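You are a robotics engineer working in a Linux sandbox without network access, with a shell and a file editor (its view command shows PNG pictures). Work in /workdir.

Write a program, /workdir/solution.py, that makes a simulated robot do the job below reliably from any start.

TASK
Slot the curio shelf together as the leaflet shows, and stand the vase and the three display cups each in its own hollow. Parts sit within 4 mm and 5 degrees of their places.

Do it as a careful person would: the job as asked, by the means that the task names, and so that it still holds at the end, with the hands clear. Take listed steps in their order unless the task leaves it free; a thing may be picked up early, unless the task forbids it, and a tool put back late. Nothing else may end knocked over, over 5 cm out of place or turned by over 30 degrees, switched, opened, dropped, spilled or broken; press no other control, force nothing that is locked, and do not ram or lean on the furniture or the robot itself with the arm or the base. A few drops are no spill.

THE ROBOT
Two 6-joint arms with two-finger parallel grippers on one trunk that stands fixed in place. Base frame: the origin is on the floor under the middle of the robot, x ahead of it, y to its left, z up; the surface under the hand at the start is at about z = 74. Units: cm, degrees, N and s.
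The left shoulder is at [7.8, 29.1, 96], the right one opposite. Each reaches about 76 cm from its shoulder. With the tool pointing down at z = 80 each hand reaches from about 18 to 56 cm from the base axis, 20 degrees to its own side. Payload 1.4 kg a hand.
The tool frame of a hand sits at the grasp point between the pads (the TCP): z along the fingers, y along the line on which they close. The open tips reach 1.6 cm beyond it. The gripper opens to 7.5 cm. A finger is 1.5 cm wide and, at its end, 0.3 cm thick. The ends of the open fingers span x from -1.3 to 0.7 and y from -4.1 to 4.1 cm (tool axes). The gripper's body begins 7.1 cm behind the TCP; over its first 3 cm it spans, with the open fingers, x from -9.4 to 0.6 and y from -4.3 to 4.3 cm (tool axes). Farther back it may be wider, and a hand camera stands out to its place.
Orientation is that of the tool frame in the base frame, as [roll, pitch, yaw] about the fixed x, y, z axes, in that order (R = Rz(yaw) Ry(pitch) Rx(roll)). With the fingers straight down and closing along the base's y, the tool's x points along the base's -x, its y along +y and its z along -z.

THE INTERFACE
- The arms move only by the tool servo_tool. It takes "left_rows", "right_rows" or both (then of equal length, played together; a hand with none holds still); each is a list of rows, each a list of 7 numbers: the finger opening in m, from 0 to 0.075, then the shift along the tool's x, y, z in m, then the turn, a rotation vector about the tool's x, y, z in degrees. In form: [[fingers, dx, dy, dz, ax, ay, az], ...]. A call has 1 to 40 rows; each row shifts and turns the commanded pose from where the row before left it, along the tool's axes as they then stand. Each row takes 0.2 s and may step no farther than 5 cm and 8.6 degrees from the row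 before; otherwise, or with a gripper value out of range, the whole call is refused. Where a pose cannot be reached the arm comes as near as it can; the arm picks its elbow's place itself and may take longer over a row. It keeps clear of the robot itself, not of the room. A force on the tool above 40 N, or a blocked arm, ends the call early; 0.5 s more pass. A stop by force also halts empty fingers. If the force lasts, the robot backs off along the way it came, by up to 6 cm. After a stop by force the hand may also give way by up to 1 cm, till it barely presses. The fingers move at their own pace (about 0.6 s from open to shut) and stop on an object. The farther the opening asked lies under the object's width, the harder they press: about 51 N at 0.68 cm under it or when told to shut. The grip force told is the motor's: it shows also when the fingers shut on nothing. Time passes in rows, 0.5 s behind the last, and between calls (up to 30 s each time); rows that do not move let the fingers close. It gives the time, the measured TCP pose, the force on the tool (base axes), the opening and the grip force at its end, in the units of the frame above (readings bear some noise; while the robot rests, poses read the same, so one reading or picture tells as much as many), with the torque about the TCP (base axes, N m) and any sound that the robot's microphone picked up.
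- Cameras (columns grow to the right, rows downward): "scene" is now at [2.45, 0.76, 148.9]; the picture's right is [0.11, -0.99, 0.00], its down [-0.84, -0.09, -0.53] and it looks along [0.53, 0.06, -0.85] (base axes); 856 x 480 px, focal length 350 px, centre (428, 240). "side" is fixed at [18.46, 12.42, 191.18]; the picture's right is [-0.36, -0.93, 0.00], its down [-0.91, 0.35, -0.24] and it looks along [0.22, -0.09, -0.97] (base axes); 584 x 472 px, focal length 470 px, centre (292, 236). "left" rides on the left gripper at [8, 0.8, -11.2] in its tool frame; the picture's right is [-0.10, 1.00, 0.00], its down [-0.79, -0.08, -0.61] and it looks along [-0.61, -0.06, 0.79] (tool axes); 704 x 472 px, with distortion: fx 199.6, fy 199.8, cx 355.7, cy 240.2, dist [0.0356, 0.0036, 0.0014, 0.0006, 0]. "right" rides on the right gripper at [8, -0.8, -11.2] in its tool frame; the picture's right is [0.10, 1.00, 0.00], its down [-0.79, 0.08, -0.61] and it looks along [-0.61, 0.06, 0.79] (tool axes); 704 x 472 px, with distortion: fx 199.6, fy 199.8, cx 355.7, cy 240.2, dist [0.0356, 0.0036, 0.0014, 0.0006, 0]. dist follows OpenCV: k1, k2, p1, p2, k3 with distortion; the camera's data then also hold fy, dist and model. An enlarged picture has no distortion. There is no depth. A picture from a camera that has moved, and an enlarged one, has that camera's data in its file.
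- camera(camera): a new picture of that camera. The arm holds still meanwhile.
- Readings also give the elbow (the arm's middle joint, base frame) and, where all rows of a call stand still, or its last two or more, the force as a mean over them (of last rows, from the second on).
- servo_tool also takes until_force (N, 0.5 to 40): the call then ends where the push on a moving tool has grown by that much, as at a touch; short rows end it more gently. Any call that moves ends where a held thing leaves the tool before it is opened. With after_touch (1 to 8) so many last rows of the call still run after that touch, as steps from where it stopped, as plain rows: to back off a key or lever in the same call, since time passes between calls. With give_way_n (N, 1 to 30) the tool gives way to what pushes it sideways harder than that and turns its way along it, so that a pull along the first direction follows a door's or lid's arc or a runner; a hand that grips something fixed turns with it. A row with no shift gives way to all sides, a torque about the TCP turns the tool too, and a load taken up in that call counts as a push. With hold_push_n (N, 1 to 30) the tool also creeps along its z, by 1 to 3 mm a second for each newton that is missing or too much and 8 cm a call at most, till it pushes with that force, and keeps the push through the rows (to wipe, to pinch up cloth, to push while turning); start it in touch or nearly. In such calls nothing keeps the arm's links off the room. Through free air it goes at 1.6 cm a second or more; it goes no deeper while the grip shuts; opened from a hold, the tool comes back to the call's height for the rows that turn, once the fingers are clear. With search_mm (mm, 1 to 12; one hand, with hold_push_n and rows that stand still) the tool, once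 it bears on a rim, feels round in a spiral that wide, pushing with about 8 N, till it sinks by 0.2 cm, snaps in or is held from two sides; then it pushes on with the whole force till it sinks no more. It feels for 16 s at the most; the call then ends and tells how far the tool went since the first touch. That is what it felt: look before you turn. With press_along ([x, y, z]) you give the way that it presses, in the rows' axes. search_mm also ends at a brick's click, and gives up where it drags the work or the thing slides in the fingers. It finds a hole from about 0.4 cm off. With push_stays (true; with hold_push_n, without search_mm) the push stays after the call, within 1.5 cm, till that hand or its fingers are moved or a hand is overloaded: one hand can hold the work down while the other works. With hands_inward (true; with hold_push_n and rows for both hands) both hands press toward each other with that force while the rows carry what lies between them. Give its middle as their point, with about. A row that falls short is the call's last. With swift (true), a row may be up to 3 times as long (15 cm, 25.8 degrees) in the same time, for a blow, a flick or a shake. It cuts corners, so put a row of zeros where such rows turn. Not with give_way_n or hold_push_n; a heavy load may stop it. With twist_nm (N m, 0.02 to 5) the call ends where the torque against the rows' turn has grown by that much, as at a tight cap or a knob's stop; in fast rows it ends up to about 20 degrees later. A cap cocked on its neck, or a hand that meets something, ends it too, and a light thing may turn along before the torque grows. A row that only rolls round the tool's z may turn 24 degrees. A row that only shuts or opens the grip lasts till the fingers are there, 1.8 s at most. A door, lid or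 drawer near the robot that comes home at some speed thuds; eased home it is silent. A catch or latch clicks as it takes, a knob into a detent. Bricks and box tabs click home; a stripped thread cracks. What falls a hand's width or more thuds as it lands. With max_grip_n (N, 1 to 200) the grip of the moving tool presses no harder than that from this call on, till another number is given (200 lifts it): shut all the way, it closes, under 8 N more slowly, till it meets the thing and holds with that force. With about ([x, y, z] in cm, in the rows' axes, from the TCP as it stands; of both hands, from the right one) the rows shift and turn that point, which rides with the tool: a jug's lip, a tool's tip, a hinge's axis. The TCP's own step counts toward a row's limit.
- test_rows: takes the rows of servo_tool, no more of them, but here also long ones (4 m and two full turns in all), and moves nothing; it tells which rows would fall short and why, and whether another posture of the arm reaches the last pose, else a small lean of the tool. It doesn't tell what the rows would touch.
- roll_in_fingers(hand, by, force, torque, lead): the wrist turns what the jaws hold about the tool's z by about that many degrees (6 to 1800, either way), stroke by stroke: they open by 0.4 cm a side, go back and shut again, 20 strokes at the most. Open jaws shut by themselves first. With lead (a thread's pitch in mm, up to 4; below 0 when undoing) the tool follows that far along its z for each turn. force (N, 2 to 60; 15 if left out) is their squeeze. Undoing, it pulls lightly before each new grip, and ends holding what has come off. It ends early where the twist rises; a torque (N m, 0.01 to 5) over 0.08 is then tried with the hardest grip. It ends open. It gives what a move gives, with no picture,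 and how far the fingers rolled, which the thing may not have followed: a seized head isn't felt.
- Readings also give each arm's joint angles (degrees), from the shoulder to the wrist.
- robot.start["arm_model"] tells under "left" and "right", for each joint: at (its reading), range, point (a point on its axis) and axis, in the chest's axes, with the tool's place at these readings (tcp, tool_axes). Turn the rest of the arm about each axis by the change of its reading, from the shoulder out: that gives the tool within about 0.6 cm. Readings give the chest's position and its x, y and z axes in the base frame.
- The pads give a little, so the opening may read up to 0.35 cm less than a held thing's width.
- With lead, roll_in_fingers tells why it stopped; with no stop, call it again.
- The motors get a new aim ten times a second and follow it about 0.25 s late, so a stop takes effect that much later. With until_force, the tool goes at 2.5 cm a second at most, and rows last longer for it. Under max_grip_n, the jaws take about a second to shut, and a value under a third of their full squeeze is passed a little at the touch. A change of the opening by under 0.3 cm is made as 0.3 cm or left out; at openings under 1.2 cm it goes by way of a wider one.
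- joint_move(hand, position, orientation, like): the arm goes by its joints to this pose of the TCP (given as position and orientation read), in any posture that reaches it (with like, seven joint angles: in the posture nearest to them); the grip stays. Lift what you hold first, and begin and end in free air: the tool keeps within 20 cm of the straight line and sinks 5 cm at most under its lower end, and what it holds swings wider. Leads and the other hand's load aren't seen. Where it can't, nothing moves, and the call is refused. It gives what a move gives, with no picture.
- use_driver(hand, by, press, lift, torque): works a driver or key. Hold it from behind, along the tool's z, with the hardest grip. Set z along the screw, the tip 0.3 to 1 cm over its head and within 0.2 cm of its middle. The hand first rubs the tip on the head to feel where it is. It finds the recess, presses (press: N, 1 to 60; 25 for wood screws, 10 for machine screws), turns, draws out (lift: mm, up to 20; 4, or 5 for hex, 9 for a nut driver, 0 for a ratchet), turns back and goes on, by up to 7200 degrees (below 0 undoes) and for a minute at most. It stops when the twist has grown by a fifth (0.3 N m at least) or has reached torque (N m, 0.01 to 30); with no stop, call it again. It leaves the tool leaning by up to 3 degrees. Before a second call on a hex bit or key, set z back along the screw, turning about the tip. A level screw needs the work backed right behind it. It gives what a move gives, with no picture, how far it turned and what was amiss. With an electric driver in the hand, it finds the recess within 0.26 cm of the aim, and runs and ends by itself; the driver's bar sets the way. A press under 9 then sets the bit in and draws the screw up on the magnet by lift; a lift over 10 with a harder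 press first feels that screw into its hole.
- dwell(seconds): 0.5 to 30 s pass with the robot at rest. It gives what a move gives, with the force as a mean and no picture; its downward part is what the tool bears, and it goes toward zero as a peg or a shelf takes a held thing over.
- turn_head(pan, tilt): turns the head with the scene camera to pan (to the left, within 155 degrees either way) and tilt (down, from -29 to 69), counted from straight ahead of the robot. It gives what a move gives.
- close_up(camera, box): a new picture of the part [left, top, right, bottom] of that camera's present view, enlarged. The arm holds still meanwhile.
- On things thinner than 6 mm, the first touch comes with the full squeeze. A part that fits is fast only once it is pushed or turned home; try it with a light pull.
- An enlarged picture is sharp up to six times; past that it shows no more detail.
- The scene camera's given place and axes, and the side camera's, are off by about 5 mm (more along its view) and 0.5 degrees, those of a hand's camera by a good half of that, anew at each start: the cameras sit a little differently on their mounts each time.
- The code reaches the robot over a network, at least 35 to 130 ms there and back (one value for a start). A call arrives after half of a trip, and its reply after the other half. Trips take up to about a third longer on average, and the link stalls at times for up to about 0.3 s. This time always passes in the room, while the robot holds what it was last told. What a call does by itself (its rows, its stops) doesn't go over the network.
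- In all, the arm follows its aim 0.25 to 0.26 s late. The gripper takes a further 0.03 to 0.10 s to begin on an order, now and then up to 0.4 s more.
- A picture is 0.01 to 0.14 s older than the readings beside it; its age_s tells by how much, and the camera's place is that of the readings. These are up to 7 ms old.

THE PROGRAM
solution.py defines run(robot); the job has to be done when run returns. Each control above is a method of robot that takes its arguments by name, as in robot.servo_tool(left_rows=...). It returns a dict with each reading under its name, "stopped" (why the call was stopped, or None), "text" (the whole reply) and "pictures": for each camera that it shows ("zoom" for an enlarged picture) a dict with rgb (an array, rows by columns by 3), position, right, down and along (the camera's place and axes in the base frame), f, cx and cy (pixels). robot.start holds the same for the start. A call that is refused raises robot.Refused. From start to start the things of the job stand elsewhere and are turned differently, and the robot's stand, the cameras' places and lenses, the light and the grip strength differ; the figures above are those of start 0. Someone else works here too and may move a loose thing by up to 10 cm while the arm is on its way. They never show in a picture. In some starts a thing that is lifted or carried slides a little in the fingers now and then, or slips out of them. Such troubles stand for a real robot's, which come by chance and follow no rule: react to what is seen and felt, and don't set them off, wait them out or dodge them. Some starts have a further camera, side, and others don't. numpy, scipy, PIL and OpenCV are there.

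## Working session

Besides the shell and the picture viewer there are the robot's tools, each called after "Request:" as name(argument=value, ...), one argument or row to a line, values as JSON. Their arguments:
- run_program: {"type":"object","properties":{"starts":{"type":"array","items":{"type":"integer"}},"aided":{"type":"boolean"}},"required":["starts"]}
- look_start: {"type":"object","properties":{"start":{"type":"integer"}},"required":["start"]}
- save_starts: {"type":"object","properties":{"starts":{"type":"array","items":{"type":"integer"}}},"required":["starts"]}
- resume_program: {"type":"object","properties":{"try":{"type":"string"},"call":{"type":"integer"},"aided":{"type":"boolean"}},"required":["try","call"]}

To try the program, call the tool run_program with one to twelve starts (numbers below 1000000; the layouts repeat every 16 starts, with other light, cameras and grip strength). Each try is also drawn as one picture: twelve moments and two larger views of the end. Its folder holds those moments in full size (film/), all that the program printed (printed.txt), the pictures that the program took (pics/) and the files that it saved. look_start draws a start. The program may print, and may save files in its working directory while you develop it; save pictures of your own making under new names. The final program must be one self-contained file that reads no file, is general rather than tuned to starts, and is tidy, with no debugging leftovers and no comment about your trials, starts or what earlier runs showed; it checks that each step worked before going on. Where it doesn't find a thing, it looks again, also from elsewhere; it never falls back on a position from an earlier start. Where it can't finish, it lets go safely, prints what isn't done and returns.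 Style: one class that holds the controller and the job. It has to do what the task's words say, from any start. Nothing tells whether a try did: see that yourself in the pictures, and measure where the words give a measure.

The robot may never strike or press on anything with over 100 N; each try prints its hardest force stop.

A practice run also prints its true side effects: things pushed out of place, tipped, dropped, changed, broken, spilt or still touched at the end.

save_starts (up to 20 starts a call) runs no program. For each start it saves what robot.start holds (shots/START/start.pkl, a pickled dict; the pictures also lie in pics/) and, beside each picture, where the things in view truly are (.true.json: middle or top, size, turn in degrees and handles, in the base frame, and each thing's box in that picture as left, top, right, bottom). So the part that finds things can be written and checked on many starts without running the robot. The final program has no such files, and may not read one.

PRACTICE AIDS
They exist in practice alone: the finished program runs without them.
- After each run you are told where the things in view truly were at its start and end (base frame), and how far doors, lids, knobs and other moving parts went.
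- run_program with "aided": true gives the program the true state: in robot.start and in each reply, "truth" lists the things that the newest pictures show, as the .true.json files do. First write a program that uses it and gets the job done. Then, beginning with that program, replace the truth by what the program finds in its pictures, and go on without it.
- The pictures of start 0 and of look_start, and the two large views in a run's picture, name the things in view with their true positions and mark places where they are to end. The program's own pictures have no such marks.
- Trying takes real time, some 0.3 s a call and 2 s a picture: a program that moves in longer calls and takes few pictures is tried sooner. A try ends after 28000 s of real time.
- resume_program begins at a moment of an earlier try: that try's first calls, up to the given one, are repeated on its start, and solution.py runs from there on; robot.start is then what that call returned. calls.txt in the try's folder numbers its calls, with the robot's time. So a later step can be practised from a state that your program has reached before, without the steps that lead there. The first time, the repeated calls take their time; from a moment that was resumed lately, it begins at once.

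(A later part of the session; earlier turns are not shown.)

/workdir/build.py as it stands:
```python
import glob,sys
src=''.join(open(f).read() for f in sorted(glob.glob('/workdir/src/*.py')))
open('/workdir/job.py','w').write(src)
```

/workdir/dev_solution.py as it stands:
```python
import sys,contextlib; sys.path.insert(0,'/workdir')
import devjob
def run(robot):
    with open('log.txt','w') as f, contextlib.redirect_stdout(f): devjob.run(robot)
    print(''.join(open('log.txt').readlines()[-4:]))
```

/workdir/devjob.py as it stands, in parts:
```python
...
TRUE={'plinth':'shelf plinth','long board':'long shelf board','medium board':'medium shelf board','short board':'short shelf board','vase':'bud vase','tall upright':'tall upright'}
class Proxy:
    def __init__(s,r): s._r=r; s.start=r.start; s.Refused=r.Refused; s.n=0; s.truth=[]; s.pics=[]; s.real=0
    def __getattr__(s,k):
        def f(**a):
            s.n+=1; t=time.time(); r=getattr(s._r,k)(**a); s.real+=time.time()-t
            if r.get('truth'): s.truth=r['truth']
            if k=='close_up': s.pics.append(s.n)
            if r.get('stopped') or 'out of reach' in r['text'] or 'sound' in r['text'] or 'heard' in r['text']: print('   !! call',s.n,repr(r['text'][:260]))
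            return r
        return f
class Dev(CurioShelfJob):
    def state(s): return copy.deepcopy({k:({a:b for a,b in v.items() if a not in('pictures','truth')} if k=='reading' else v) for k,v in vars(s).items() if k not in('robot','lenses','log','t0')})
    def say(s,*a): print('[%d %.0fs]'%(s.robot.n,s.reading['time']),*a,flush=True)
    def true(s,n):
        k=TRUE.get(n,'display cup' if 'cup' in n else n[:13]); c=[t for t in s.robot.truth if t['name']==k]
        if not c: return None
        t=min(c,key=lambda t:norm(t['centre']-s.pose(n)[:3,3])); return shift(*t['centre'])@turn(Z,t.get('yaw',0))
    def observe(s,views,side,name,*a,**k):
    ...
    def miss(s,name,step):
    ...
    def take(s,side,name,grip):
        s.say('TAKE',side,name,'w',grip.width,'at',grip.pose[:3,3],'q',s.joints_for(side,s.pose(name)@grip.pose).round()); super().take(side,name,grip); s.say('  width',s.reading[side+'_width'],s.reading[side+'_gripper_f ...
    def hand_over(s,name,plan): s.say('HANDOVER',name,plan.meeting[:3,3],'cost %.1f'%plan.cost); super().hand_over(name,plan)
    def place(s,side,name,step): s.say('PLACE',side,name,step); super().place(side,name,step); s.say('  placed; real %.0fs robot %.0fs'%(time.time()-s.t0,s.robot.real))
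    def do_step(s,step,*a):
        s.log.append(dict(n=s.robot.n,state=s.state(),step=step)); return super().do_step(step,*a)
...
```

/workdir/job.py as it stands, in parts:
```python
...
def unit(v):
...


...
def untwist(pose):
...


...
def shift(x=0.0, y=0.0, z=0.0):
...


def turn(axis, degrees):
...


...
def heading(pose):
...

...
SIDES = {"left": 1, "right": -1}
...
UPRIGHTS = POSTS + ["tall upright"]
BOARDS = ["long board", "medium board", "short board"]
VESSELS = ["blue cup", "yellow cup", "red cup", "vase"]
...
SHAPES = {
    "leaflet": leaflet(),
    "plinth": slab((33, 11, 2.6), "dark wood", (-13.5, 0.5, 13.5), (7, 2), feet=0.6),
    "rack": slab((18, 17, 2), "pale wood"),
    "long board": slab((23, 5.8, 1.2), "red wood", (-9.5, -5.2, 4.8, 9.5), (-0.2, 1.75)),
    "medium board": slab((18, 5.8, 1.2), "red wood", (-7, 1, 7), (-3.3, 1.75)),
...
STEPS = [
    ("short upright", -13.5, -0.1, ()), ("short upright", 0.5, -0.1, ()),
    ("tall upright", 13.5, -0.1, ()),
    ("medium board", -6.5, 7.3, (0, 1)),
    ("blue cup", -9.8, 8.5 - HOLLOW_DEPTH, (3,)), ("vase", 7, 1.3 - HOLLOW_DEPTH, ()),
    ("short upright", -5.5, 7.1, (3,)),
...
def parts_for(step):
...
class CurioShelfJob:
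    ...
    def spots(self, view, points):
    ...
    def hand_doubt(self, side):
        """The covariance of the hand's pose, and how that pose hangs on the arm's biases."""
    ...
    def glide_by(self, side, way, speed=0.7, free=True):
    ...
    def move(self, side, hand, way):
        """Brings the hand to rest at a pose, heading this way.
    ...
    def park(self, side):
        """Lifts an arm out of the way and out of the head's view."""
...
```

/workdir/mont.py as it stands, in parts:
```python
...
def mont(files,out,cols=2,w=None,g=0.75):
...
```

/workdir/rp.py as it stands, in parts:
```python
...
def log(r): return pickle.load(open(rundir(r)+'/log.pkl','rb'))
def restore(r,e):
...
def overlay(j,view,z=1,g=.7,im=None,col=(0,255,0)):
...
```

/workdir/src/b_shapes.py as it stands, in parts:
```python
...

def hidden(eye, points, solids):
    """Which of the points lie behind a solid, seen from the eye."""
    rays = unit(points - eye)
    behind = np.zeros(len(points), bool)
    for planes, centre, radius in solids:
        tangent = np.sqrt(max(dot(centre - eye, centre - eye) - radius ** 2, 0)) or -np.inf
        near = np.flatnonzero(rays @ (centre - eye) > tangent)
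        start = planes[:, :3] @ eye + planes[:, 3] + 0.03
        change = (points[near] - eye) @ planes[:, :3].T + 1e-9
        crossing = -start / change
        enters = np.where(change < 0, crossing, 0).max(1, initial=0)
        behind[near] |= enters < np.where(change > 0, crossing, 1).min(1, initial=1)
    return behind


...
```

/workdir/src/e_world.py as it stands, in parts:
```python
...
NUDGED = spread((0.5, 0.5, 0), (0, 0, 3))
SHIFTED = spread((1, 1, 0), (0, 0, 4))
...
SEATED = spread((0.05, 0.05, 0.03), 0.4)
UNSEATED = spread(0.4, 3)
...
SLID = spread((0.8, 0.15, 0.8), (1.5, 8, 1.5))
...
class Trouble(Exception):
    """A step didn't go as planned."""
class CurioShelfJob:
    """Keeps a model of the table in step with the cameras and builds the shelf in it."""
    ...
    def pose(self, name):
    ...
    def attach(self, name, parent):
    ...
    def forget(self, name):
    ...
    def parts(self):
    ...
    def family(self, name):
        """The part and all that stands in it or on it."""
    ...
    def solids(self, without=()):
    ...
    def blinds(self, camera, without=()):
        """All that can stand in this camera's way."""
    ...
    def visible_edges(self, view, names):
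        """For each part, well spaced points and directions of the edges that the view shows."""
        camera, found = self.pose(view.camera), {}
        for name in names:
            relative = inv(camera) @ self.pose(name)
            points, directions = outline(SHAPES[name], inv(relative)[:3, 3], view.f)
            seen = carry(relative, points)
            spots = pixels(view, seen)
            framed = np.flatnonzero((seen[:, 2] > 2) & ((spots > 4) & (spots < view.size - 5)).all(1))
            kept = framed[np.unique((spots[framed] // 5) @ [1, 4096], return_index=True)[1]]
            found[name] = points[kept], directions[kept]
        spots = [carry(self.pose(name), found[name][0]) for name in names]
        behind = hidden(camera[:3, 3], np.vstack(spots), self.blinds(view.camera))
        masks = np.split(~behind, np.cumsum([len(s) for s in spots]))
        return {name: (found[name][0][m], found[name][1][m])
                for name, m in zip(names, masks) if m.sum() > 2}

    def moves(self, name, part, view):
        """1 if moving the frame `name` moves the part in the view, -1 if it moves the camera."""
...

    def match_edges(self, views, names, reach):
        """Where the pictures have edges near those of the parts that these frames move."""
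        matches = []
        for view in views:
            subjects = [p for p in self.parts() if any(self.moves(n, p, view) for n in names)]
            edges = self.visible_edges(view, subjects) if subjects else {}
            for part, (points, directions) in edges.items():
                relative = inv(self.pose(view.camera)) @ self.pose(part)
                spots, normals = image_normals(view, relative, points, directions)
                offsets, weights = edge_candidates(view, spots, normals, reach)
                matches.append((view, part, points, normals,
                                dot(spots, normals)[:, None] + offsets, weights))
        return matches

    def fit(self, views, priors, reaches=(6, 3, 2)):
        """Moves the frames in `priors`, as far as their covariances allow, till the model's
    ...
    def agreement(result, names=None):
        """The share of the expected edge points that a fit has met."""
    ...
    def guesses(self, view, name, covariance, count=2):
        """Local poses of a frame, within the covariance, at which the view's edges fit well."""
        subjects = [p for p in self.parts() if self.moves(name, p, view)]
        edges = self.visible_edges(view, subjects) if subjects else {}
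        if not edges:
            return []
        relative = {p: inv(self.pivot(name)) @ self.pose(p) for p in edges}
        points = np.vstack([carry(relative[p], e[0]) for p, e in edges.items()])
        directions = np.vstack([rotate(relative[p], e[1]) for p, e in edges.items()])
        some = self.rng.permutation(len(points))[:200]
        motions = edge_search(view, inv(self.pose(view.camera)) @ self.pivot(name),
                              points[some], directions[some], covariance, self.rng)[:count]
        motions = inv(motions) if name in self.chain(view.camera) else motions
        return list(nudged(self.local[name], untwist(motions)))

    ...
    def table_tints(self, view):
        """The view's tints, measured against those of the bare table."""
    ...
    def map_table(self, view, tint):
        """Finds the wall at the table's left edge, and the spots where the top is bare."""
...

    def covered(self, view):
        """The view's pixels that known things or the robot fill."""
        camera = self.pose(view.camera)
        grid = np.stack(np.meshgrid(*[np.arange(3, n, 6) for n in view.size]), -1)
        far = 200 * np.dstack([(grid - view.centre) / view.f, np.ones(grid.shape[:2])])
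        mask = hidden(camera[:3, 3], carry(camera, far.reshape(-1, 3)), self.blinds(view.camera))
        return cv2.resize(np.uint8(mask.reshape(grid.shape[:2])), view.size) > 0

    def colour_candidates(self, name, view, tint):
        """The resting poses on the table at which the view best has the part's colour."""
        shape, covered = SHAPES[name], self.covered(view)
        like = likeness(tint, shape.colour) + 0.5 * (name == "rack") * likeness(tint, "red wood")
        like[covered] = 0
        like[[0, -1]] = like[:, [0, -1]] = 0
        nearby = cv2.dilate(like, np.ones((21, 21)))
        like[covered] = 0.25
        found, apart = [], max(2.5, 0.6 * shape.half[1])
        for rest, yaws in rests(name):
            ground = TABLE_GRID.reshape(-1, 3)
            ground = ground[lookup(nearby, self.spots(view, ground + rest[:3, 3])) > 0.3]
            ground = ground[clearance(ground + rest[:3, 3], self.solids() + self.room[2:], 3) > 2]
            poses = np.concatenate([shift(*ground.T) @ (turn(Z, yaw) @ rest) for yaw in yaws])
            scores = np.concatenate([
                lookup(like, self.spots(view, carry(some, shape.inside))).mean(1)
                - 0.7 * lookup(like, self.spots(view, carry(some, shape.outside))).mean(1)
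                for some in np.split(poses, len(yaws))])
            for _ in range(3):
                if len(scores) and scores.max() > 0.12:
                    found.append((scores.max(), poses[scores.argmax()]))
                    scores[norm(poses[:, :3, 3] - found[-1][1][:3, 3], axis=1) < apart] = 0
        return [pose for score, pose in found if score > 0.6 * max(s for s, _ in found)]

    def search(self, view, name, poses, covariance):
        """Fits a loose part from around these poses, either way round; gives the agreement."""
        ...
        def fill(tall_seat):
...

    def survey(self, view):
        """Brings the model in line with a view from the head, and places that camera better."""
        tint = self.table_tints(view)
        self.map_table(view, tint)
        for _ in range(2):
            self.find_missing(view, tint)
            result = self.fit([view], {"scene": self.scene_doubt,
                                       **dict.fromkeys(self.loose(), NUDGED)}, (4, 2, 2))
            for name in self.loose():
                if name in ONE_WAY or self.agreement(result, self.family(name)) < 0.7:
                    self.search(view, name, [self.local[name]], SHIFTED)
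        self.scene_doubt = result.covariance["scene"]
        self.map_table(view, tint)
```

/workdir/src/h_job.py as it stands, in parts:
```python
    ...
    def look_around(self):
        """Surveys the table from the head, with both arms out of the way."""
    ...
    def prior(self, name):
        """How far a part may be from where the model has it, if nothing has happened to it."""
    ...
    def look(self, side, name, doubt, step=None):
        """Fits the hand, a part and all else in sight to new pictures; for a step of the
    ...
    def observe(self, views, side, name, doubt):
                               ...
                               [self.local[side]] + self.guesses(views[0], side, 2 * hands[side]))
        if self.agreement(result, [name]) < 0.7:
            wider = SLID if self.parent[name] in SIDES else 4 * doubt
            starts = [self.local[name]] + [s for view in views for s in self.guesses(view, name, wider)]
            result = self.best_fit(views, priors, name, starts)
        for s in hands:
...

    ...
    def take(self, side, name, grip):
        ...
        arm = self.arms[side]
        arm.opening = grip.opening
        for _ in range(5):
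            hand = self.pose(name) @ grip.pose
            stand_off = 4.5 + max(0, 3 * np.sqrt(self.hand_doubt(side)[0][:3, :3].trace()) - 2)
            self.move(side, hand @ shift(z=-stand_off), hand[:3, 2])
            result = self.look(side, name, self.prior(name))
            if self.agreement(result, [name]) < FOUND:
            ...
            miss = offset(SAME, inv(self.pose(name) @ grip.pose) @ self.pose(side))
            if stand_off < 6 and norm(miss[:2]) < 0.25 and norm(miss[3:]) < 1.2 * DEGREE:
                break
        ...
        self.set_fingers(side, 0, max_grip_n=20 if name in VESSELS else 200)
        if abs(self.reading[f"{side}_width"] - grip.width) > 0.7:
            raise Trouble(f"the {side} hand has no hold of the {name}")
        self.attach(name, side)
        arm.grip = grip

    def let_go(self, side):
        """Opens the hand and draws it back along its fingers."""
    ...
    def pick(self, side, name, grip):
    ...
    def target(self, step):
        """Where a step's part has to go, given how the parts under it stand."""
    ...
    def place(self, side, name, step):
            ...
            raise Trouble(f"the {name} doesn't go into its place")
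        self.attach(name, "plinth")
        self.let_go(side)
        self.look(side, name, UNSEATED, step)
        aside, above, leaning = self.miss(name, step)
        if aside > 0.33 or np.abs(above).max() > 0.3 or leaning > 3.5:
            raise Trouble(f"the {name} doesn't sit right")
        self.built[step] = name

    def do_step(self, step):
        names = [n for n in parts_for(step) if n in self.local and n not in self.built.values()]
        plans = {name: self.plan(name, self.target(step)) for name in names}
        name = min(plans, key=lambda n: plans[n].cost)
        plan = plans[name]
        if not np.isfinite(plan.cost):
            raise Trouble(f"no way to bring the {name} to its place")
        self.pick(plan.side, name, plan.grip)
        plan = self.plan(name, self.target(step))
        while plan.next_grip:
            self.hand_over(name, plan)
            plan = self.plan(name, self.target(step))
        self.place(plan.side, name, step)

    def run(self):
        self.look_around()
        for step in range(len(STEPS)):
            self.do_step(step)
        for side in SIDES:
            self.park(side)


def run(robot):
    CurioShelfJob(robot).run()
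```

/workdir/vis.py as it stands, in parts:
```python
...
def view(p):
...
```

View /workdir/v/a.png

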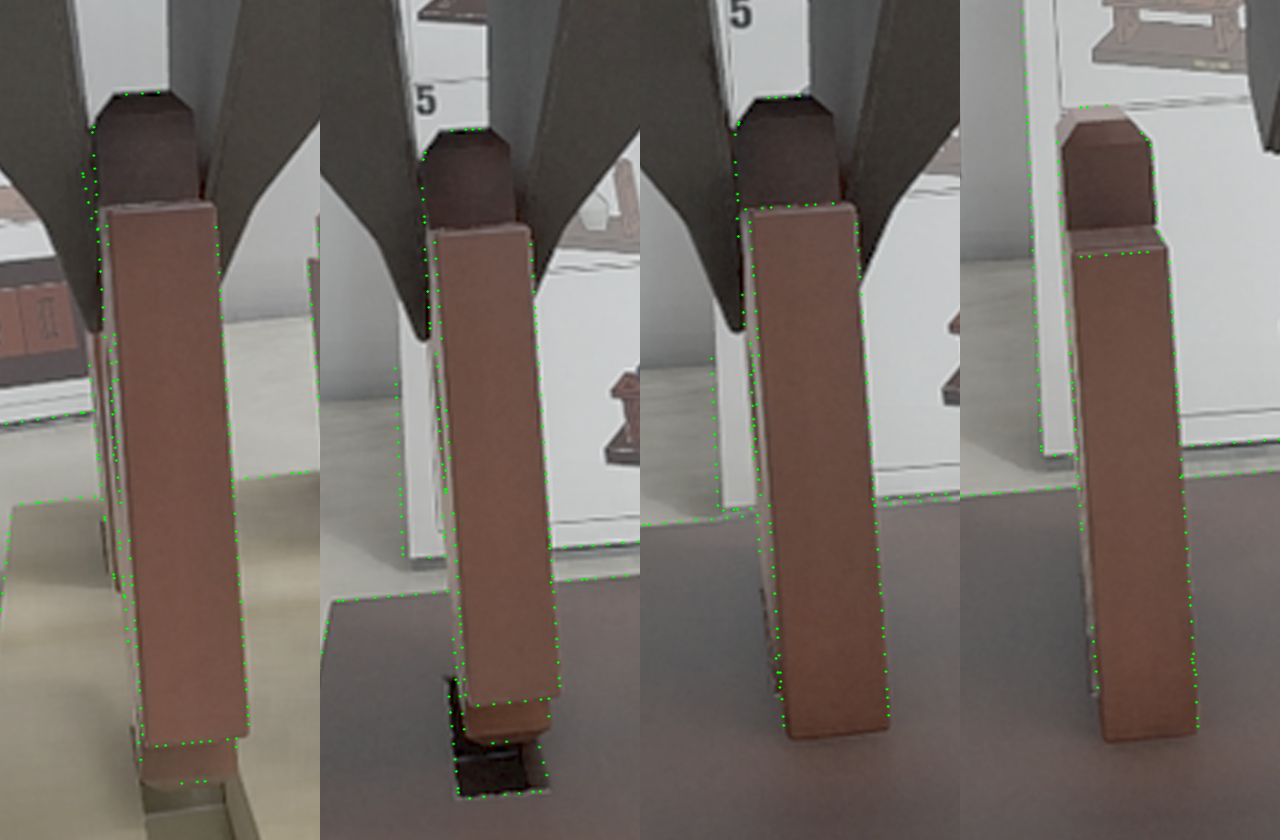

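```bash
cd /workdir && python - <<'E'
import re
def sub(f,a,b,c=1):
    s=open(f).read(); assert s.count(a)>=1,(f,a); open(f,'w').write(s.replace(a,b) if c==0 else s.replace(a,b,c))
sub('src/b_shapes.py','''def hidden(eye, points, solids):
    """Which of the points lie behind a solid, seen from the eye."""
    rays = unit(points - eye)
''','''def hidden(eye, points, solids):
    """Which of the points lie clearly behind a solid, seen from the eye."""
    rays = unit(points - eye)
    points = points - 0.3 * rays
''')
sub('src/e_world.py','''            subjects = [p for p in self.parts() if any(self.moves(n, p, view) for n in names)]
            edges = self.visible_edges(view, subjects) if subjects else {}
            for part, (points, directions) in edges.items():
''','''            for part, (points, directions) in self.visible_edges(view, self.subjects(view, names)).items():
''')
sub('src/e_world.py','''    def match_edges(self''','''    def subjects(self, view, names):
        """The parts that these frames move in the view; the leaflet is no landmark."""
        return [part for part in self.parts() if any(self.moves(name, part, view) for name in names)
                and (part != "leaflet" or part in names)]

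    def match_edges(self''')
sub('src/e_world.py','''        subjects = [p for p in self.parts() if self.moves(name, p, view)]
        edges = self.visible_edges(view, subjects) if subjects else {}
''','''        edges = self.visible_edges(view, self.subjects(view, [name]))
''')
sub('src/e_world.py','''        behind = hidden(camera[:3, 3], np.vstack(spots), self.blinds(view.camera))''','''        behind = hidden(camera[:3, 3], np.vstack([np.empty((0, 3))] + spots), self.blinds(view.camera))''')
E
cat > t12.py <<'E'
from rp import *
import devjob,time
r=sys.argv[1]
for e in log(r):
    if 'pics' in e and (len(sys.argv)<3 or str(e['n']) in sys.argv[2:]):
        j,views=restore(r,e); j.__class__=devjob.Dev; j.robot=NS(n=e['n'],truth=e['truth'],pics=[0,0]); j.log=[]; t=time.time()
        res=j.observe(views,*e['args'],**e['kw']); print('     %.1fs'%(time.time()-t),{k:'%d/%d'%tuple(v) for k,v in res.hits.items()})
E
python t12.py 013
```

```text
[10 27s]   look l short upright 5 ag 0.83/0.89 hand [-0.67 -0.83 -0.3 ] 2.1° part [ 0.01 -0.01 -0.  ] 0.1°
     0.4s {'plinth': '195/233', 'long board': '37/37', 'short board': '93/93', 'rack': '236/244', 'short upright 1': '121/140', 'short upright 2': '57/64', 'short upright 3': '112/131', 'short upright 4': '5/10', 'short upright 5': '73/78', 'tall upright': '112/135'}
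[12 31s]   look l short upright 5 ag 0.84/0.86 hand [-0.01  0.04  0.02] 0.2° part [-0.07 -0.12 -0.  ] 1.2°
     0.5s {'plinth': '216/243', 'rack': '242/248', 'short upright 1': '138/177', 'short upright 2': '68/77', 'short upright 3': '123/165', 'short upright 4': '20/28', 'short upright 5': '92/100', 'tall upright': '97/115'}
[14 35s]   look l short upright 5 ag 0.72/0.87 hand [0.02 0.01 0.01] 0.0° part [-0.01 -0.01  0.  ] 0.1°
     0.3s {'plinth': '202/237', 'rack': '236/242', 'short upright 1': '129/143', 'short upright 2': '56/61', 'short upright 3': '147/171', 'short upright 4': '17/21', 'short upright 5': '76/95', 'tall upright': '39/51'}
[17 40s]   look l short upright 5 ag 0.74/0.81 hand [-0.07 -0.07 -0.12] 0.1° part [ 0.02 -0.12 -0.07] 0.6°
     0.3s {'plinth': '174/248', 'long board': '5/5', 'rack': '192/197', 'short upright 1': '138/151', 'short upright 2': '84/93', 'short upright 3': '136/181', 'short upright 4': '13/17', 'short upright 5': '94/117', 'tall upright': '71/95'}
[20 48s]   look l short upright 5 ag 0.77/0.90 hand [-0.35  0.04  0.48] 1.1° part [ 0.02  0.01 -0.02] 0.7° err [0.02 0.06 0.05]
     0.4s {'plinth': '618/632', 'short upright 5': '106/127', 'yellow cup': '16/33', 'red cup': '32/40', 'vase': '82/113', 'long board': '71/71'}
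[23 53s]   look l short upright 5 ag 0.80/0.94 hand [ 0.04  0.12 -0.11] 0.3° part [-0.01 -0.    0.01] 0.3° err [-0.02  0.16 -0.  ]
     0.3s {'plinth': '648/654', 'short upright 5': '117/136', 'yellow cup': '28/41', 'red cup': '35/44', 'vase': '58/61', 'long board': '94/94'}
[26 58s]   look l short upright 5 ag 0.77/0.93 hand [ 0.04 -0.07  0.05] 0.1° part [ 0.01 -0.    0.  ] 0.5° err [ 0.04  0.08 -0.02]
     0.3s {'plinth': '633/644', 'short upright 5': '115/139', 'yellow cup': '37/50', 'red cup': '39/52', 'long board': '95/95', 'vase': '45/48'}
[29 61s]   look l short upright 5 ag 0.76/0.85 hand [ 0.17  0.09 -0.06] 0.2° part [ 0.03  0.01 -0.03] 0.2° err [-0.03  0.19 -0.05]
     0.3s {'plinth': '580/647', 'short upright 5': '107/131', 'yellow cup': '49/74', 'red cup': '47/80', 'long board': '123/125', 'vase': '37/39'}
[33 66s]   look l short upright 5 ag 0.81/0.90 hand [ 0.02  0.24 -0.13] 0.2° part [ 0.01  0.01 -0.04] 1.6° err [-0.02  0.28 -0.09]
     0.3s {'plinth': '650/684', 'short upright 5': '84/94', 'yellow cup': '50/82', 'red cup': '74/92', 'long board': '129/131', 'vase': '16/17'}
```

```bash
cd /workdir && python - <<'E'
def sub(f,a,b,c=1):
    s=open(f).read(); assert s.count(a)>=1,(f,a); open(f,'w').write(s.replace(a,b) if c==0 else s.replace(a,b,c))
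f='src/e_world.py'
sub(f,'''    def covered(self, view):
        """The view's pixels that known things or the robot fill."""''','''    def covered(self, view, without):
        """The view's pixels that known things or the robot fill."""''')
sub(f,'''far.reshape(-1, 3)), self.blinds(view.camera))''','''far.reshape(-1, 3)),
                      self.blinds(view.camera, without))''')
sub(f,'''        shape, covered = SHAPES[name], self.covered(view)
''','''        shape, own = SHAPES[name], self.family(name)
        covered = self.covered(view, own)
''')
sub(f,'''self.solids() + self.room[2:], 3) > 2]''','''self.solids(own) + self.room[2:], 3) > 2]''')
sub(f,'''    def survey(self, view):
        """Brings the model in line with a view from the head, and places that camera better."""
        tint = self.table_tints(view)
        self.map_table(view, tint)
''','''    def belied(self, result, name):
        """Whether the pictures should show enough of a part, and don't."""
        met, expected = result.hits.get(name, (0, 0))
        return expected > 20 and met < 0.4 * expected

    def follow_moved(self, view, tint):
        """Finds the plinth and the rack anew if they were moved; drops other parts that were."""
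        def check():
            return self.fit([view], {name: self.prior(name) for name in self.parts()}, (3, 2))

        result = check()
        for name in ("plinth", "rack"):
            if self.belied(result, name):
                poses = self.colour_candidates(name, view, tint) + [self.local[name]]
                turns = range(0, 360, 90) if name == "rack" else [0]
                self.search(view, name, [pose @ turn(Z, a) for pose in poses for a in turns], SHIFTED)
                result = check()
        for name in BOARDS + UPRIGHTS + VESSELS:
            if self.belied(result, name) and self.parent[name] not in SIDES:
                self.forget(name)
        self.built = {step: name for step, name in self.built.items() if name in self.local}

    def survey(self, view):
        """Brings the model in line with a view from the head, and places that camera better."""
        tint = self.table_tints(view)
        self.map_table(view, tint)
        if self.parts():
            self.follow_moved(view, tint)
''')
f='src/h_job.py'
sub(f,'''        if self.agreement(result, [name]) < 0.7:
            wider = SLID if self.parent[name] in SIDES else 4 * doubt
''','''        if self.agreement(result, [name]) < 0.7 or self.parent[name] in SIDES:
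            wider = SLID if self.parent[name] in SIDES else UNSEATED if self.parent[name] else NUDGED
''')
sub(f,'''        for _ in range(5):
            hand = self.pose(name) @ grip.pose
            stand_off = 4.5 + max(0, 3 * np.sqrt(self.hand_doubt(side)[0][:3, :3].trace()) - 2)
            self.move(side, hand @ shift(z=-stand_off), hand[:3, 2])
''','''        for attempt in range(6):
            hand = self.pose(name) @ grip.pose
            above = 0 if attempt or self.parent[name] in SIDES else 5
            self.move(side, shift(z=above) @ hand @ shift(z=-4.5), hand[:3, 2])
''')
sub(f,'''if stand_off < 6 and norm''','''if not above and norm''')
sub(f,'''        self.attach(name, "plinth")
        self.let_go(side)
        self.look(side, name, UNSEATED, step)
        aside, above, leaning = self.miss(name, step)
        if aside > 0.33 or np.abs(above).max() > 0.3 or leaning > 3.5:
''','''        self.attach(name, "plinth")
        self.let_go(side)
        self.local[name] = inv(self.pose("plinth")) @ self.target(step)
        result = self.look(side, name, SEATED, step)
        aside, above, leaning = self.miss(name, step)
        if self.belied(result, name) or aside > 0.4 or np.abs(above).max() > 0.3 or leaning > 3.5:
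''')
s=open(f).read(); i=s.index('    def do_step(')
s=s[:i]+'''    def do_step(self, step):
        names = [n for n in parts_for(step) if n in self.local and n not in self.built.values()]
        names = [n for n in names if self.parent[n] in SIDES] or names
        if not names or "plinth" not in self.local:
            raise Trouble(f"the {STEPS[step][0] if not names else 'plinth'} is nowhere to be seen")
        name, plan = min(((n, self.plan(n, self.target(step))) for n in names), key=lambda p: p[1].cost)
        while self.parent[name] not in SIDES or plan.next_grip:
            if not np.isfinite(plan.cost):
                raise Trouble(f"there is no way to bring the {name} to its place")
            if self.parent[name] in SIDES:
                self.hand_over(name, plan)
            else:
                self.pick(plan.side, name, plan.grip)
            plan = self.plan(name, self.target(step))
        self.place(plan.side, name, step)

    def holds(self, side):
        return abs(self.reading[f"{side}_width"] - self.arms[side].grip.width) < 0.7

    def back_off(self):
        """Draws both hands away from the work, with what they still hold."""
        for side in SIDES:
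            for name in self.family(side):
                if not self.holds(side):
                    self.forget(name)
        for side in sorted(SIDES, key=self.family):
            if self.family(side):
                self.glide_by(side, 3 * Z)
            elif self.arms[side].grip and not self.arms[side].parked:
                self.let_go(side)

    def run(self):
        setbacks = np.zeros(len(STEPS))
        troubled = False
        while len(self.built) < len(STEPS) and setbacks.max() < 4:
            step = min(set(range(len(STEPS))) - set(self.built))
            try:
                if troubled:
                    troubled = False
                    self.back_off()
                self.look_around()
                step = min(set(range(len(STEPS))) - set(self.built))
                self.do_step(step)
            except Trouble as trouble:
                print(f"Setback: {trouble}.")
                setbacks[step] += 1
                troubled = True
        for side in SIDES:
            self.park(side)


def run(robot):
    CurioShelfJob(robot).run()
'''
s=s.replace('''        arm.opening = grip.opening
        for attempt''','''        arm.grip, arm.opening = grip, grip.opening
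        for attempt''').replace('''        if abs(self.reading[f"{side}_width"] - grip.width) > 0.7:''','''        if not self.holds(side):''').replace('''        self.attach(name, side)
        arm.grip = grip
''','''        self.attach(name, side)
''')
open(f,'w').write(s)
f='devjob.py'
sub(f,'''            if r.get('truth'): s.truth=r['truth']
''','''            if r.get('truth'):
                s.truth=r['truth']
                for t in s.truth:
                    c=np.array(t['centre']); old=s.seen.setdefault(t['name'],[])
                    if old and min(norm(c-o) for o in old)>.6 and t['name'] not in s.busy: print('   ** call',s.n,t['name'],'at',c,t.get('yaw'),'nearest known',min(old,key=lambda o:norm(c-o))) if s.n>12 else 0
                    if not old or min(norm(c-o) for o in old)>.6: old.append(c)
''')
sub(f,'s.real=0','s.real=0; s.seen={}; s.busy=()')
sub(f,'''        s.say('TAKE',''','''        s.robot.busy=(); s.say('TAKE',''')
sub(f,'''super().take(side,name,grip); ''','''
        if s.parent[name] in SIDES: s.robot.busy=(s.tname(name),)
        super().take(side,name,grip); s.robot.busy=(s.tname(name),); ''')
sub(f,'''    def true(s,n):
        k=TRUE.get(n,'display cup' if 'cup' in n else n[:13]); ''','''    def tname(s,n): return TRUE.get(n,'display cup' if 'cup' in n else n[:13])
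    def survey(s,view):
        s.log.append(dict(n=s.robot.n,state=s.state(),survey=(view.rgb,view.f,view.centre+.5),truth=s.robot.truth)); t=time.time(); super().survey(view); s.log[-1]['after']=dict(s.local); e={}
        for n in s.parts():
            T=s.true(n)
            if T is not None and n in BOARDS+UPRIGHTS+VESSELS+['plinth']: e[n]=s.pose(n)[:3,3]-T[:3,3]
        m=np.median(list(e.values()),0) if e else 0
        s.say('SURVEY %.0fs'%(time.time()-t),'missing',[n for n in SHAPES if n not in s.local],'built',len(s.built),'off',{n:(v-m).round(1).tolist() for n,v in e.items() if norm(v-m)>.8})
        pickle.dump(s.log,open('log.pkl','wb'))
    def true(s,n):
        k=s.tname(n); ''')
sub(f,"survey=(view.rgb,view.f","survey=(cv2.imencode('.jpg',view.rgb,[1,97])[1],view.f")
E
python build.py; cp dev_solution.py solution.py; python -c "import devjob"
```

```text
(no output)
```

Request:
run_program(
  starts=[2],
  aided=true,
)

```text
start 2: the program ran to its end; ended at 329 s after 178 calls; force stops 0; side effects: cs short0 is still touched; picture: runs/014_start2/film.png
truly, at the start (base frame, cm): shelf plinth middle [56.1, 6.8, 75.3], turned -81.0 degrees; short upright middle [41.9, -15.8, 79.0], turned -91.0 degrees; short upright middle [41.8, -21.8, 79.0], turned -91.0 degrees; short upright middle [41.6, -27.8, 79.0], turned -91.0 degrees; short upright middle [51.5, -16.0, 79.0], turned -91.0 degrees; short upright middle [51.4, -22.0, 79.0], turned -91.0 degrees; tall upright middle [51.2, -28.0, 82.6], turned -91.0 degrees; medium shelf board middle [29.2, 16.7, 74.6], turned -89.0 degrees; display cup middle [36.3, 38.1, 75.5], turned -69.0 degrees; long shelf board middle [41.6, 12.4, 74.6], turned -85.0 degrees;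 display cup middle [69.0, 32.7, 75.5], turned 167.0 degrees; short shelf board middle [31.2, -10.5, 74.6], turned -102.0 degrees; display cup middle [65.3, 43.3, 75.5], turned -31.0 degrees; bud vase middle [46.7, 33.2, 78.8], turned 48.0 degrees; drip pan middle [46.5, -41.5, 75.1], turned 0.0 degrees; notched bearer middle [46.5, -52.2, 75.0], turned 0.0 degrees
truly, at the end (base frame, cm): shelf plinth middle [56.1, 6.8, 75.3], turned -81.0 degrees; short upright middle [43.3, 29.8, 122.9], turned -90.0 degrees; short upright middle [41.8, -21.8, 79.0], turned -91.0 degrees; short upright middle [41.6, -27.8, 79.0], turned -91.0 degrees; short upright middle [51.5, -16.0, 79.0], turned -91.0 degrees; short upright middle [51.4, -22.0, 79.0], turned -91.0 degrees; tall upright middle [51.2, -28.0, 82.6], turned -91.0 degrees; medium shelf board middle [29.2, 16.7, 74.6], turned -89.0 degrees; display cup middle [36.3, 38.1, 75.5], turned -69.0 degrees; long shelf board middle [41.6, 12.4, 74.6], turned -85.0 degrees; display cup middle [69.0, 32.7, 75.5], turned 167.0 degrees; short shelf board middle [31.2, -10.5, 74.6], turned -102.0 degrees; display cup middle [65.3, 43.3, 75.5], turned -31.0 degrees; bud vase middle [46.7, 33.2, 78.8], turned 48.0 degrees
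[177 323s]   look l short upright 5 ag 0.76/0.91 hand [-0.05 -0.07 -0.09] 0.1° part [ 0.02 -0.01  0.  ] 0.7° err [ 0.05  0.18 -0.06]
        miss 0.46 above [2.01 2.07] lean 1.1  at [ 0.   -0.37  2.04]
Setback: the short upright 5 doesn't go into its place.
[178 329s] END real 582s
```

```bash
cd /workdir && head -75 runs/014_start2/log.txt | cut -c1-170
```

```text
[8 10s] SURVEY 6s missing [] built 0 off {}
[8 10s] TAKE left short upright 5 w 1.2 at [0.   0.52 2.1 ] q [ 61.  59.  63.  27. 131.  48.]
[10 26s]   look l short upright 5 ag 0.87/0.84 hand [-0.65 -0.89 -0.34] 2.1° part [-0.   -0.02  0.  ] 0.1°
[12 30s]   look l short upright 5 ag 0.87/0.86 hand [0.02 0.03 0.12] 0.2° part [ 0.   -0.01  0.01] 0.1°
[14 34s]   look l short upright 5 ag 0.85/0.86 hand [0.01 0.03 0.04] 0.2° part [-0.01 -0.02  0.01] 0.1°
[16 38s]   look l short upright 5 ag 0.72/0.88 hand [ 0.07  0.15 -0.04] 0.2° part [-0.01 -0.01  0.01] 0.1°
[17 40s]   width 1.12 51.4
[19 43s]   look l short upright 5 ag 0.82/0.85 hand [-0.14 -0.13 -0.09] 0.0° part [-0.04 -0.19 -0.05] 2.7°
[19 43s] PLACE left short upright 5 0
[22 51s]   look l short upright 5 ag 0.82/0.91 hand [-0.26  0.25  0.51] 1.3° part [ 0.   -0.03  0.04] 0.7° err [ 0.15  0.14 -0.05]
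        miss 0.57 above [4.77 4.74] lean 0.8  at [-0.12 -0.6   4.75]
[25 56s]   look l short upright 5 ag 0.81/0.91 hand [0.11 0.02 0.04] 0.1° part [ 0.01  0.02 -0.02] 0.4° err [ 0.09  0.19 -0.02]
        miss 0.12 above [2.08 2.07] lean 0.1  at [-0.1  -0.06  2.08]
[28 61s]   look l short upright 5 ag 0.84/0.92 hand [-0.   -0.04 -0.04] 0.1° part [-0.01  0.    0.01] 0.4° err [ 0.16  0.21 -0.07]
        miss 0.04 above [1.84 1.83] lean 0.2  at [-0.03 -0.04  1.83]
[31 65s]   look l short upright 5 ag 0.75/0.91 hand [0.03 0.   0.05] 0.1° part [ 0.01  0.01 -0.03] 0.4° err [0.06 0.18 0.  ]
        miss 0.25 above [1.11 1.09] lean 0.4  at [0.01 0.22 1.1 ]
[35 73s]   look l short upright 5 ag 0.79/0.92 hand [-0.02  0.04 -0.09] 0.1° part [0.01 0.   0.  ] 0.3° err [ 0.12  0.16 -0.09]
        miss 0.34 above [2.2  2.23] lean 0.8  at [-0.   -0.29  2.21]
[38 78s]   look l short upright 5 ag 0.81/0.92 hand [-0.06  0.01 -0.09] 0.2° part [ 0.01  0.01 -0.03] 0.3° err [ 0.05  0.16 -0.08]
        miss 0.16 above [1.93 1.92] lean 0.1  at [-0.14 -0.08  1.92]
[41 82s]   look l short upright 5 ag 0.80/0.92 hand [ 0.07 -0.02  0.13] 0.2° part [-0.01 -0.    0.  ] 0.3° err [ 0.11  0.18 -0.07]
        miss 0.30 above [1.15 1.11] lean 0.8  at [-0.03  0.25  1.13]
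[45 90s]   look l short upright 5 ag 0.80/0.91 hand [ 0.    0.05 -0.09] 0.1° part [ 0.04 -0.01  0.03] 1.3° err [ 0.09  0.18 -0.13]
        miss 0.50 above [1.93 2.02] lean 1.6  at [-0.15 -0.35  1.97]
[48 96s]   look l short upright 5 ag 0.80/0.92 hand [-0.03 -0.05 -0.03] 0.1° part [-0.03  0.   -0.01] 0.7° err [ 0.14  0.23 -0.09]
        miss 0.07 above [2.03 1.99] lean 0.7  at [-0.05 -0.    2.01]
[51 100s]   look l short upright 5 ag 0.74/0.86 hand [0.12 0.06 0.11] 0.2° part [-0.    0.01 -0.03] 0.4° err [ 0.04  0.25 -0.05]
        miss 0.34 above [1.11 1.01] lean 1.8  at [-0.03  0.21  1.05]
[55 107s]   look l short upright 5 ag 0.78/0.91 hand [-0.09  0.02 -0.09] 0.1° part [0.09 0.08 0.29] 6.1° err [ 0.05  0.4  -0.33]
        miss 0.73 above [1.63 1.97] lean 6.1  at [-0.11 -0.24  1.77]
Setback: the short upright 5 doesn't go into its place.
[61 116s] SURVEY 2s missing [] built 0 off {'short upright 5': [0.8, 0.1, -0.3]}
[61 116s] PLACE left short upright 5 0
[64 125s]   look l short upright 5 ag 0.83/0.91 hand [0.08 0.03 0.06] 0.5° part [-0.09 -0.09 -0.21] 5.0° err [ 0.12  0.21 -0.04]
        miss 0.29 above [3.67 3.47] lean 3.6  at [ 0.05 -0.55  3.56]
[67 130s]   look l short upright 5 ag 0.82/0.93 hand [-0.03  0.04  0.09] 0.2° part [ 0.02  0.   -0.07] 0.6° err [ 0.09  0.16 -0.01]
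        miss 0.04 above [2.11 2.08] lean 0.6  at [-0.01 -0.08  2.09]
[70 134s]   look l short upright 5 ag 0.80/0.85 hand [ 0.06  0.02 -0.07] 0.1° part [-0.02  0.01 -0.02] 0.1° err [ 0.04  0.3  -0.06]
        miss 0.38 above [1.08 0.99] lean 1.6  at [-0.03  0.25  1.04]
[74 142s]   look l short upright 5 ag 0.81/0.91 hand [-0.03 -0.04  0.03] 0.2° part [ 0.02  0.   -0.02] 0.4° err [0.09 0.18 0.  ]
        miss 0.65 above [1.98 2.03] lean 1.0  at [ 0.02 -0.57  2.  ]
[77 147s]   look l short upright 5 ag 0.78/0.93 hand [-0.02 -0.01 -0.03] 0.1° part [-0.09 -0.01  0.04] 1.3° err [0.1  0.25 0.01]
        miss 0.34 above [2.25 2.18] lean 1.4  at [0.14 0.18 2.21]
[80 153s]   look l short upright 5 ag 0.78/0.91 hand [ 0. -0.  0.] 0.1° part [ 0.01  0.01 -0.05] 0.9° err [0.11 0.22 0.06]
        miss 0.10 above [1.99 1.94] lean 0.9  at [-0.09 -0.11  1.96]
[83 157s]   look l short upright 5 ag 0.77/0.89 hand [0.03 0.01 0.06] 0.1° part [ 0.07  0.01 -0.01] 1.7° err [ 0.06  0.21 -0.01]
        miss 0.30 above [1.1  1.08] lean 0.4  at [0.01 0.27 1.09]
[87 164s]   look l short upright 5 ag 0.77/0.90 hand [-0.02  0.04 -0.08] 0.1° part [ 0.01 -0.    0.02] 0.7° err [ 0.09  0.16 -0.1 ]
        miss 0.36 above [2.08 2.12] lean 0.9  at [-0.13 -0.27  2.1 ]
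[90 170s]   look l short upright 5 ag 0.75/0.92 hand [ 0.01 -0.06  0.03] 0.1° part [ 0.01  0.12 -0.38] 4.5° err [-0.02 -0.13  0.16]
        miss 0.37 above [2.17 1.97] lean 3.7  at [-0.24 -0.56  2.06]
[93 175s]   look l short upright 5 ag 0.73/0.92 hand [-0.08  0.01  0.  ] 0.1° part [-0.05 -0.02  0.3 ] 2.4° err [-0.02  0.07 -0.01]
        miss 0.29 above [1.84 1.94] lean 2.0  at [0.18 0.39 1.89]
Setback: the short upright 5 doesn't go into its place.
[99 184s] SURVEY 2s missing [] built 0 off {}
[99 184s] PLACE left short upright 5 0
[102 193s]   look l short upright 5 ag 0.80/0.92 hand [-0.08  0.04  0.05] 0.4° part [-0.03 -0.08  0.07] 1.5° err [0.04 0.15 0.01]
        miss 0.40 above [3.48 3.54] lean 1.1  at [ 0.01 -0.31  3.51]
[105 198s]   look l short upright 5 ag 0.77/0.92 hand [0.04 0.04 0.02] 0.2° part [-0.05 -0.03  0.08] 0.6° err [ 0.08  0.31 -0.02]
        miss 0.28 above [2.07 2.08] lean 0.3  at [-0.09  0.28  2.08]
[108 203s]   look l short upright 5 ag 0.69/0.91 hand [ 0.03 -0.07  0.  ] 0.1° part [ 0.01 -0.   -0.  ] 0.1° err [ 0.13  0.28 -0.02]
        miss 0.04 above [1.97 1.99] lean 0.3  at [0.04 0.04 1.98]
[111 207s]   look l short upright 5 ag 0.77/0.89 hand [-0.02  0.04 -0.04] 0.1° part [ 0.08  0.01 -0.05] 0.7° err [ 0.06  0.24 -0.02]
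        miss 0.34 above [1.1  1.07] lean 0.5  at [0.01 0.3  1.08]
[115 215s]   look l short upright 5 ag 0.78/0.92 hand [ 0.01  0.02 -0.02] 0.2° part [ 0.04  0.   -0.02] 0.4° err [ 0.07  0.12 -0.01]
        miss 0.44 above [2.27 2.31] lean 0.9  at [ 0.14 -0.35  2.29]
[118 220s]   look l short upright 5 ag 0.77/0.93 hand [ 0.03 -0.05  0.09] 0.1° part [ 0.01 -0.01 -0.01] 0.1° err [ 0.07  0.14 -0.02]
        miss 0.09 above [1.88 1.88] lean 0.1  at [ 0.09 -0.02  1.88]
[121 224s]   look l short upright 5 ag 0.80/0.88 hand [ 0.03  0.06 -0.01] 0.1° part [-0.02  0.01 -0.01] 0.3° err [ 0.05  0.19 -0.03]
        miss 0.35 above [1.11 1.03] lean 1.3  at [-0.    0.25  1.07]
[125 232s]   look l short upright 5 ag 0.79/0.92 hand [-0.02 -0.   -0.08] 0.0° part [ 0.01 -0.    0.02] 0.5° err [ 0.04  0.23 -0.05]
        miss 0.47 above [2.03 2.08] lean 0.9  at [-0.11 -0.4   2.05]
[128 237s]   look l short upright 5 ag 0.81/0.93 hand [-0.03 -0.06  0.03] 0.1° part [ 0.01 -0.    0.01] 0.2° err [ 0.11  0.19 -0.02]
        miss 0.15 above [1.98 1.99] lean 0.3  at [ 0.11 -0.06  1.98]
```

```bash
cd /workdir && cat > t11.py <<'E'
from rp import *
r=sys.argv[1]; ims=[]; ims2=[]
for e in log(r):
    if 'pics' in e and str(e['n']) in sys.argv[2:]:
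        j,views=restore(r,e); j.local=e['after']; name=e['args'][1]
        print(e['n'],[(t['name'],t['centre'],t.get('yaw')) for t in e['truth'] if norm(t['centre']-j.pose(name)[:3,3])<2 or 'plinth' in t['name']], 'yaw rel %.1f'%heading(inv(j.pose('plinth'))@j.pose(name)), 'in hand',untwist(inv(j.local[name]@j.arms[e['args'][0]].grip.pose))*[1,1,1,57,57,57])
        for v,L,h in zip(views,(ims,ims2),(420,200)):
            im=overlay(j,v,z=3,g=.55); c=j.spots(v,j.pose(name)[None,:3,3])[0]*3
            x,y=int(c[0]),int(c[1]); im=im[max(y-h,0):y+h,max(x-160,0):x+160]; L.append(np.ascontiguousarray(im if v.camera=='scene' else im[::-1,::-1]))
mont(ims,'v/b.png',cols=len(ims),g=1); a=cv2.imread('v/b.png')
if ims2:
    mont(ims2,'v/b.png',cols=len(ims),g=1); b=cv2.imread('v/b.png'); w=min(a.shape[1],b.shape[1]); a=np.vstack([a[:,:w],b[:,:w]])
cv2.imwrite('v/a.png',a)
E
python t11.py 014 22 28 31 48
```

```text
22 [('shelf plinth', [56.1, 6.8, 75.3], -81.0), ('short upright', [53.3, 20.3, 84.4], -79.0)] yaw rel -1.0 in hand [ -0.51  -0.37   0.86 136.41   1.12 111.66]
28 [('shelf plinth', [56.1, 6.8, 75.3], -81.0), ('short upright', [53.8, 20.3, 81.5], -78.0)] yaw rel 0.3 in hand [ -0.49  -0.35   0.84 136.27   0.92 112.51]
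31 [('shelf plinth', [56.1, 6.8, 75.3], -81.0), ('short upright', [54.1, 20.2, 80.7], -79.0)] yaw rel -0.0 in hand [ -0.47  -0.34   0.84 136.63   0.84 112.06]
48 [('shelf plinth', [56.1, 6.8, 75.3], -81.0), ('short upright', [53.8, 20.3, 81.7], -79.0)] yaw rel 0.3 in hand [ -0.48  -0.34   0.86 137.58   0.6  110.92]
```

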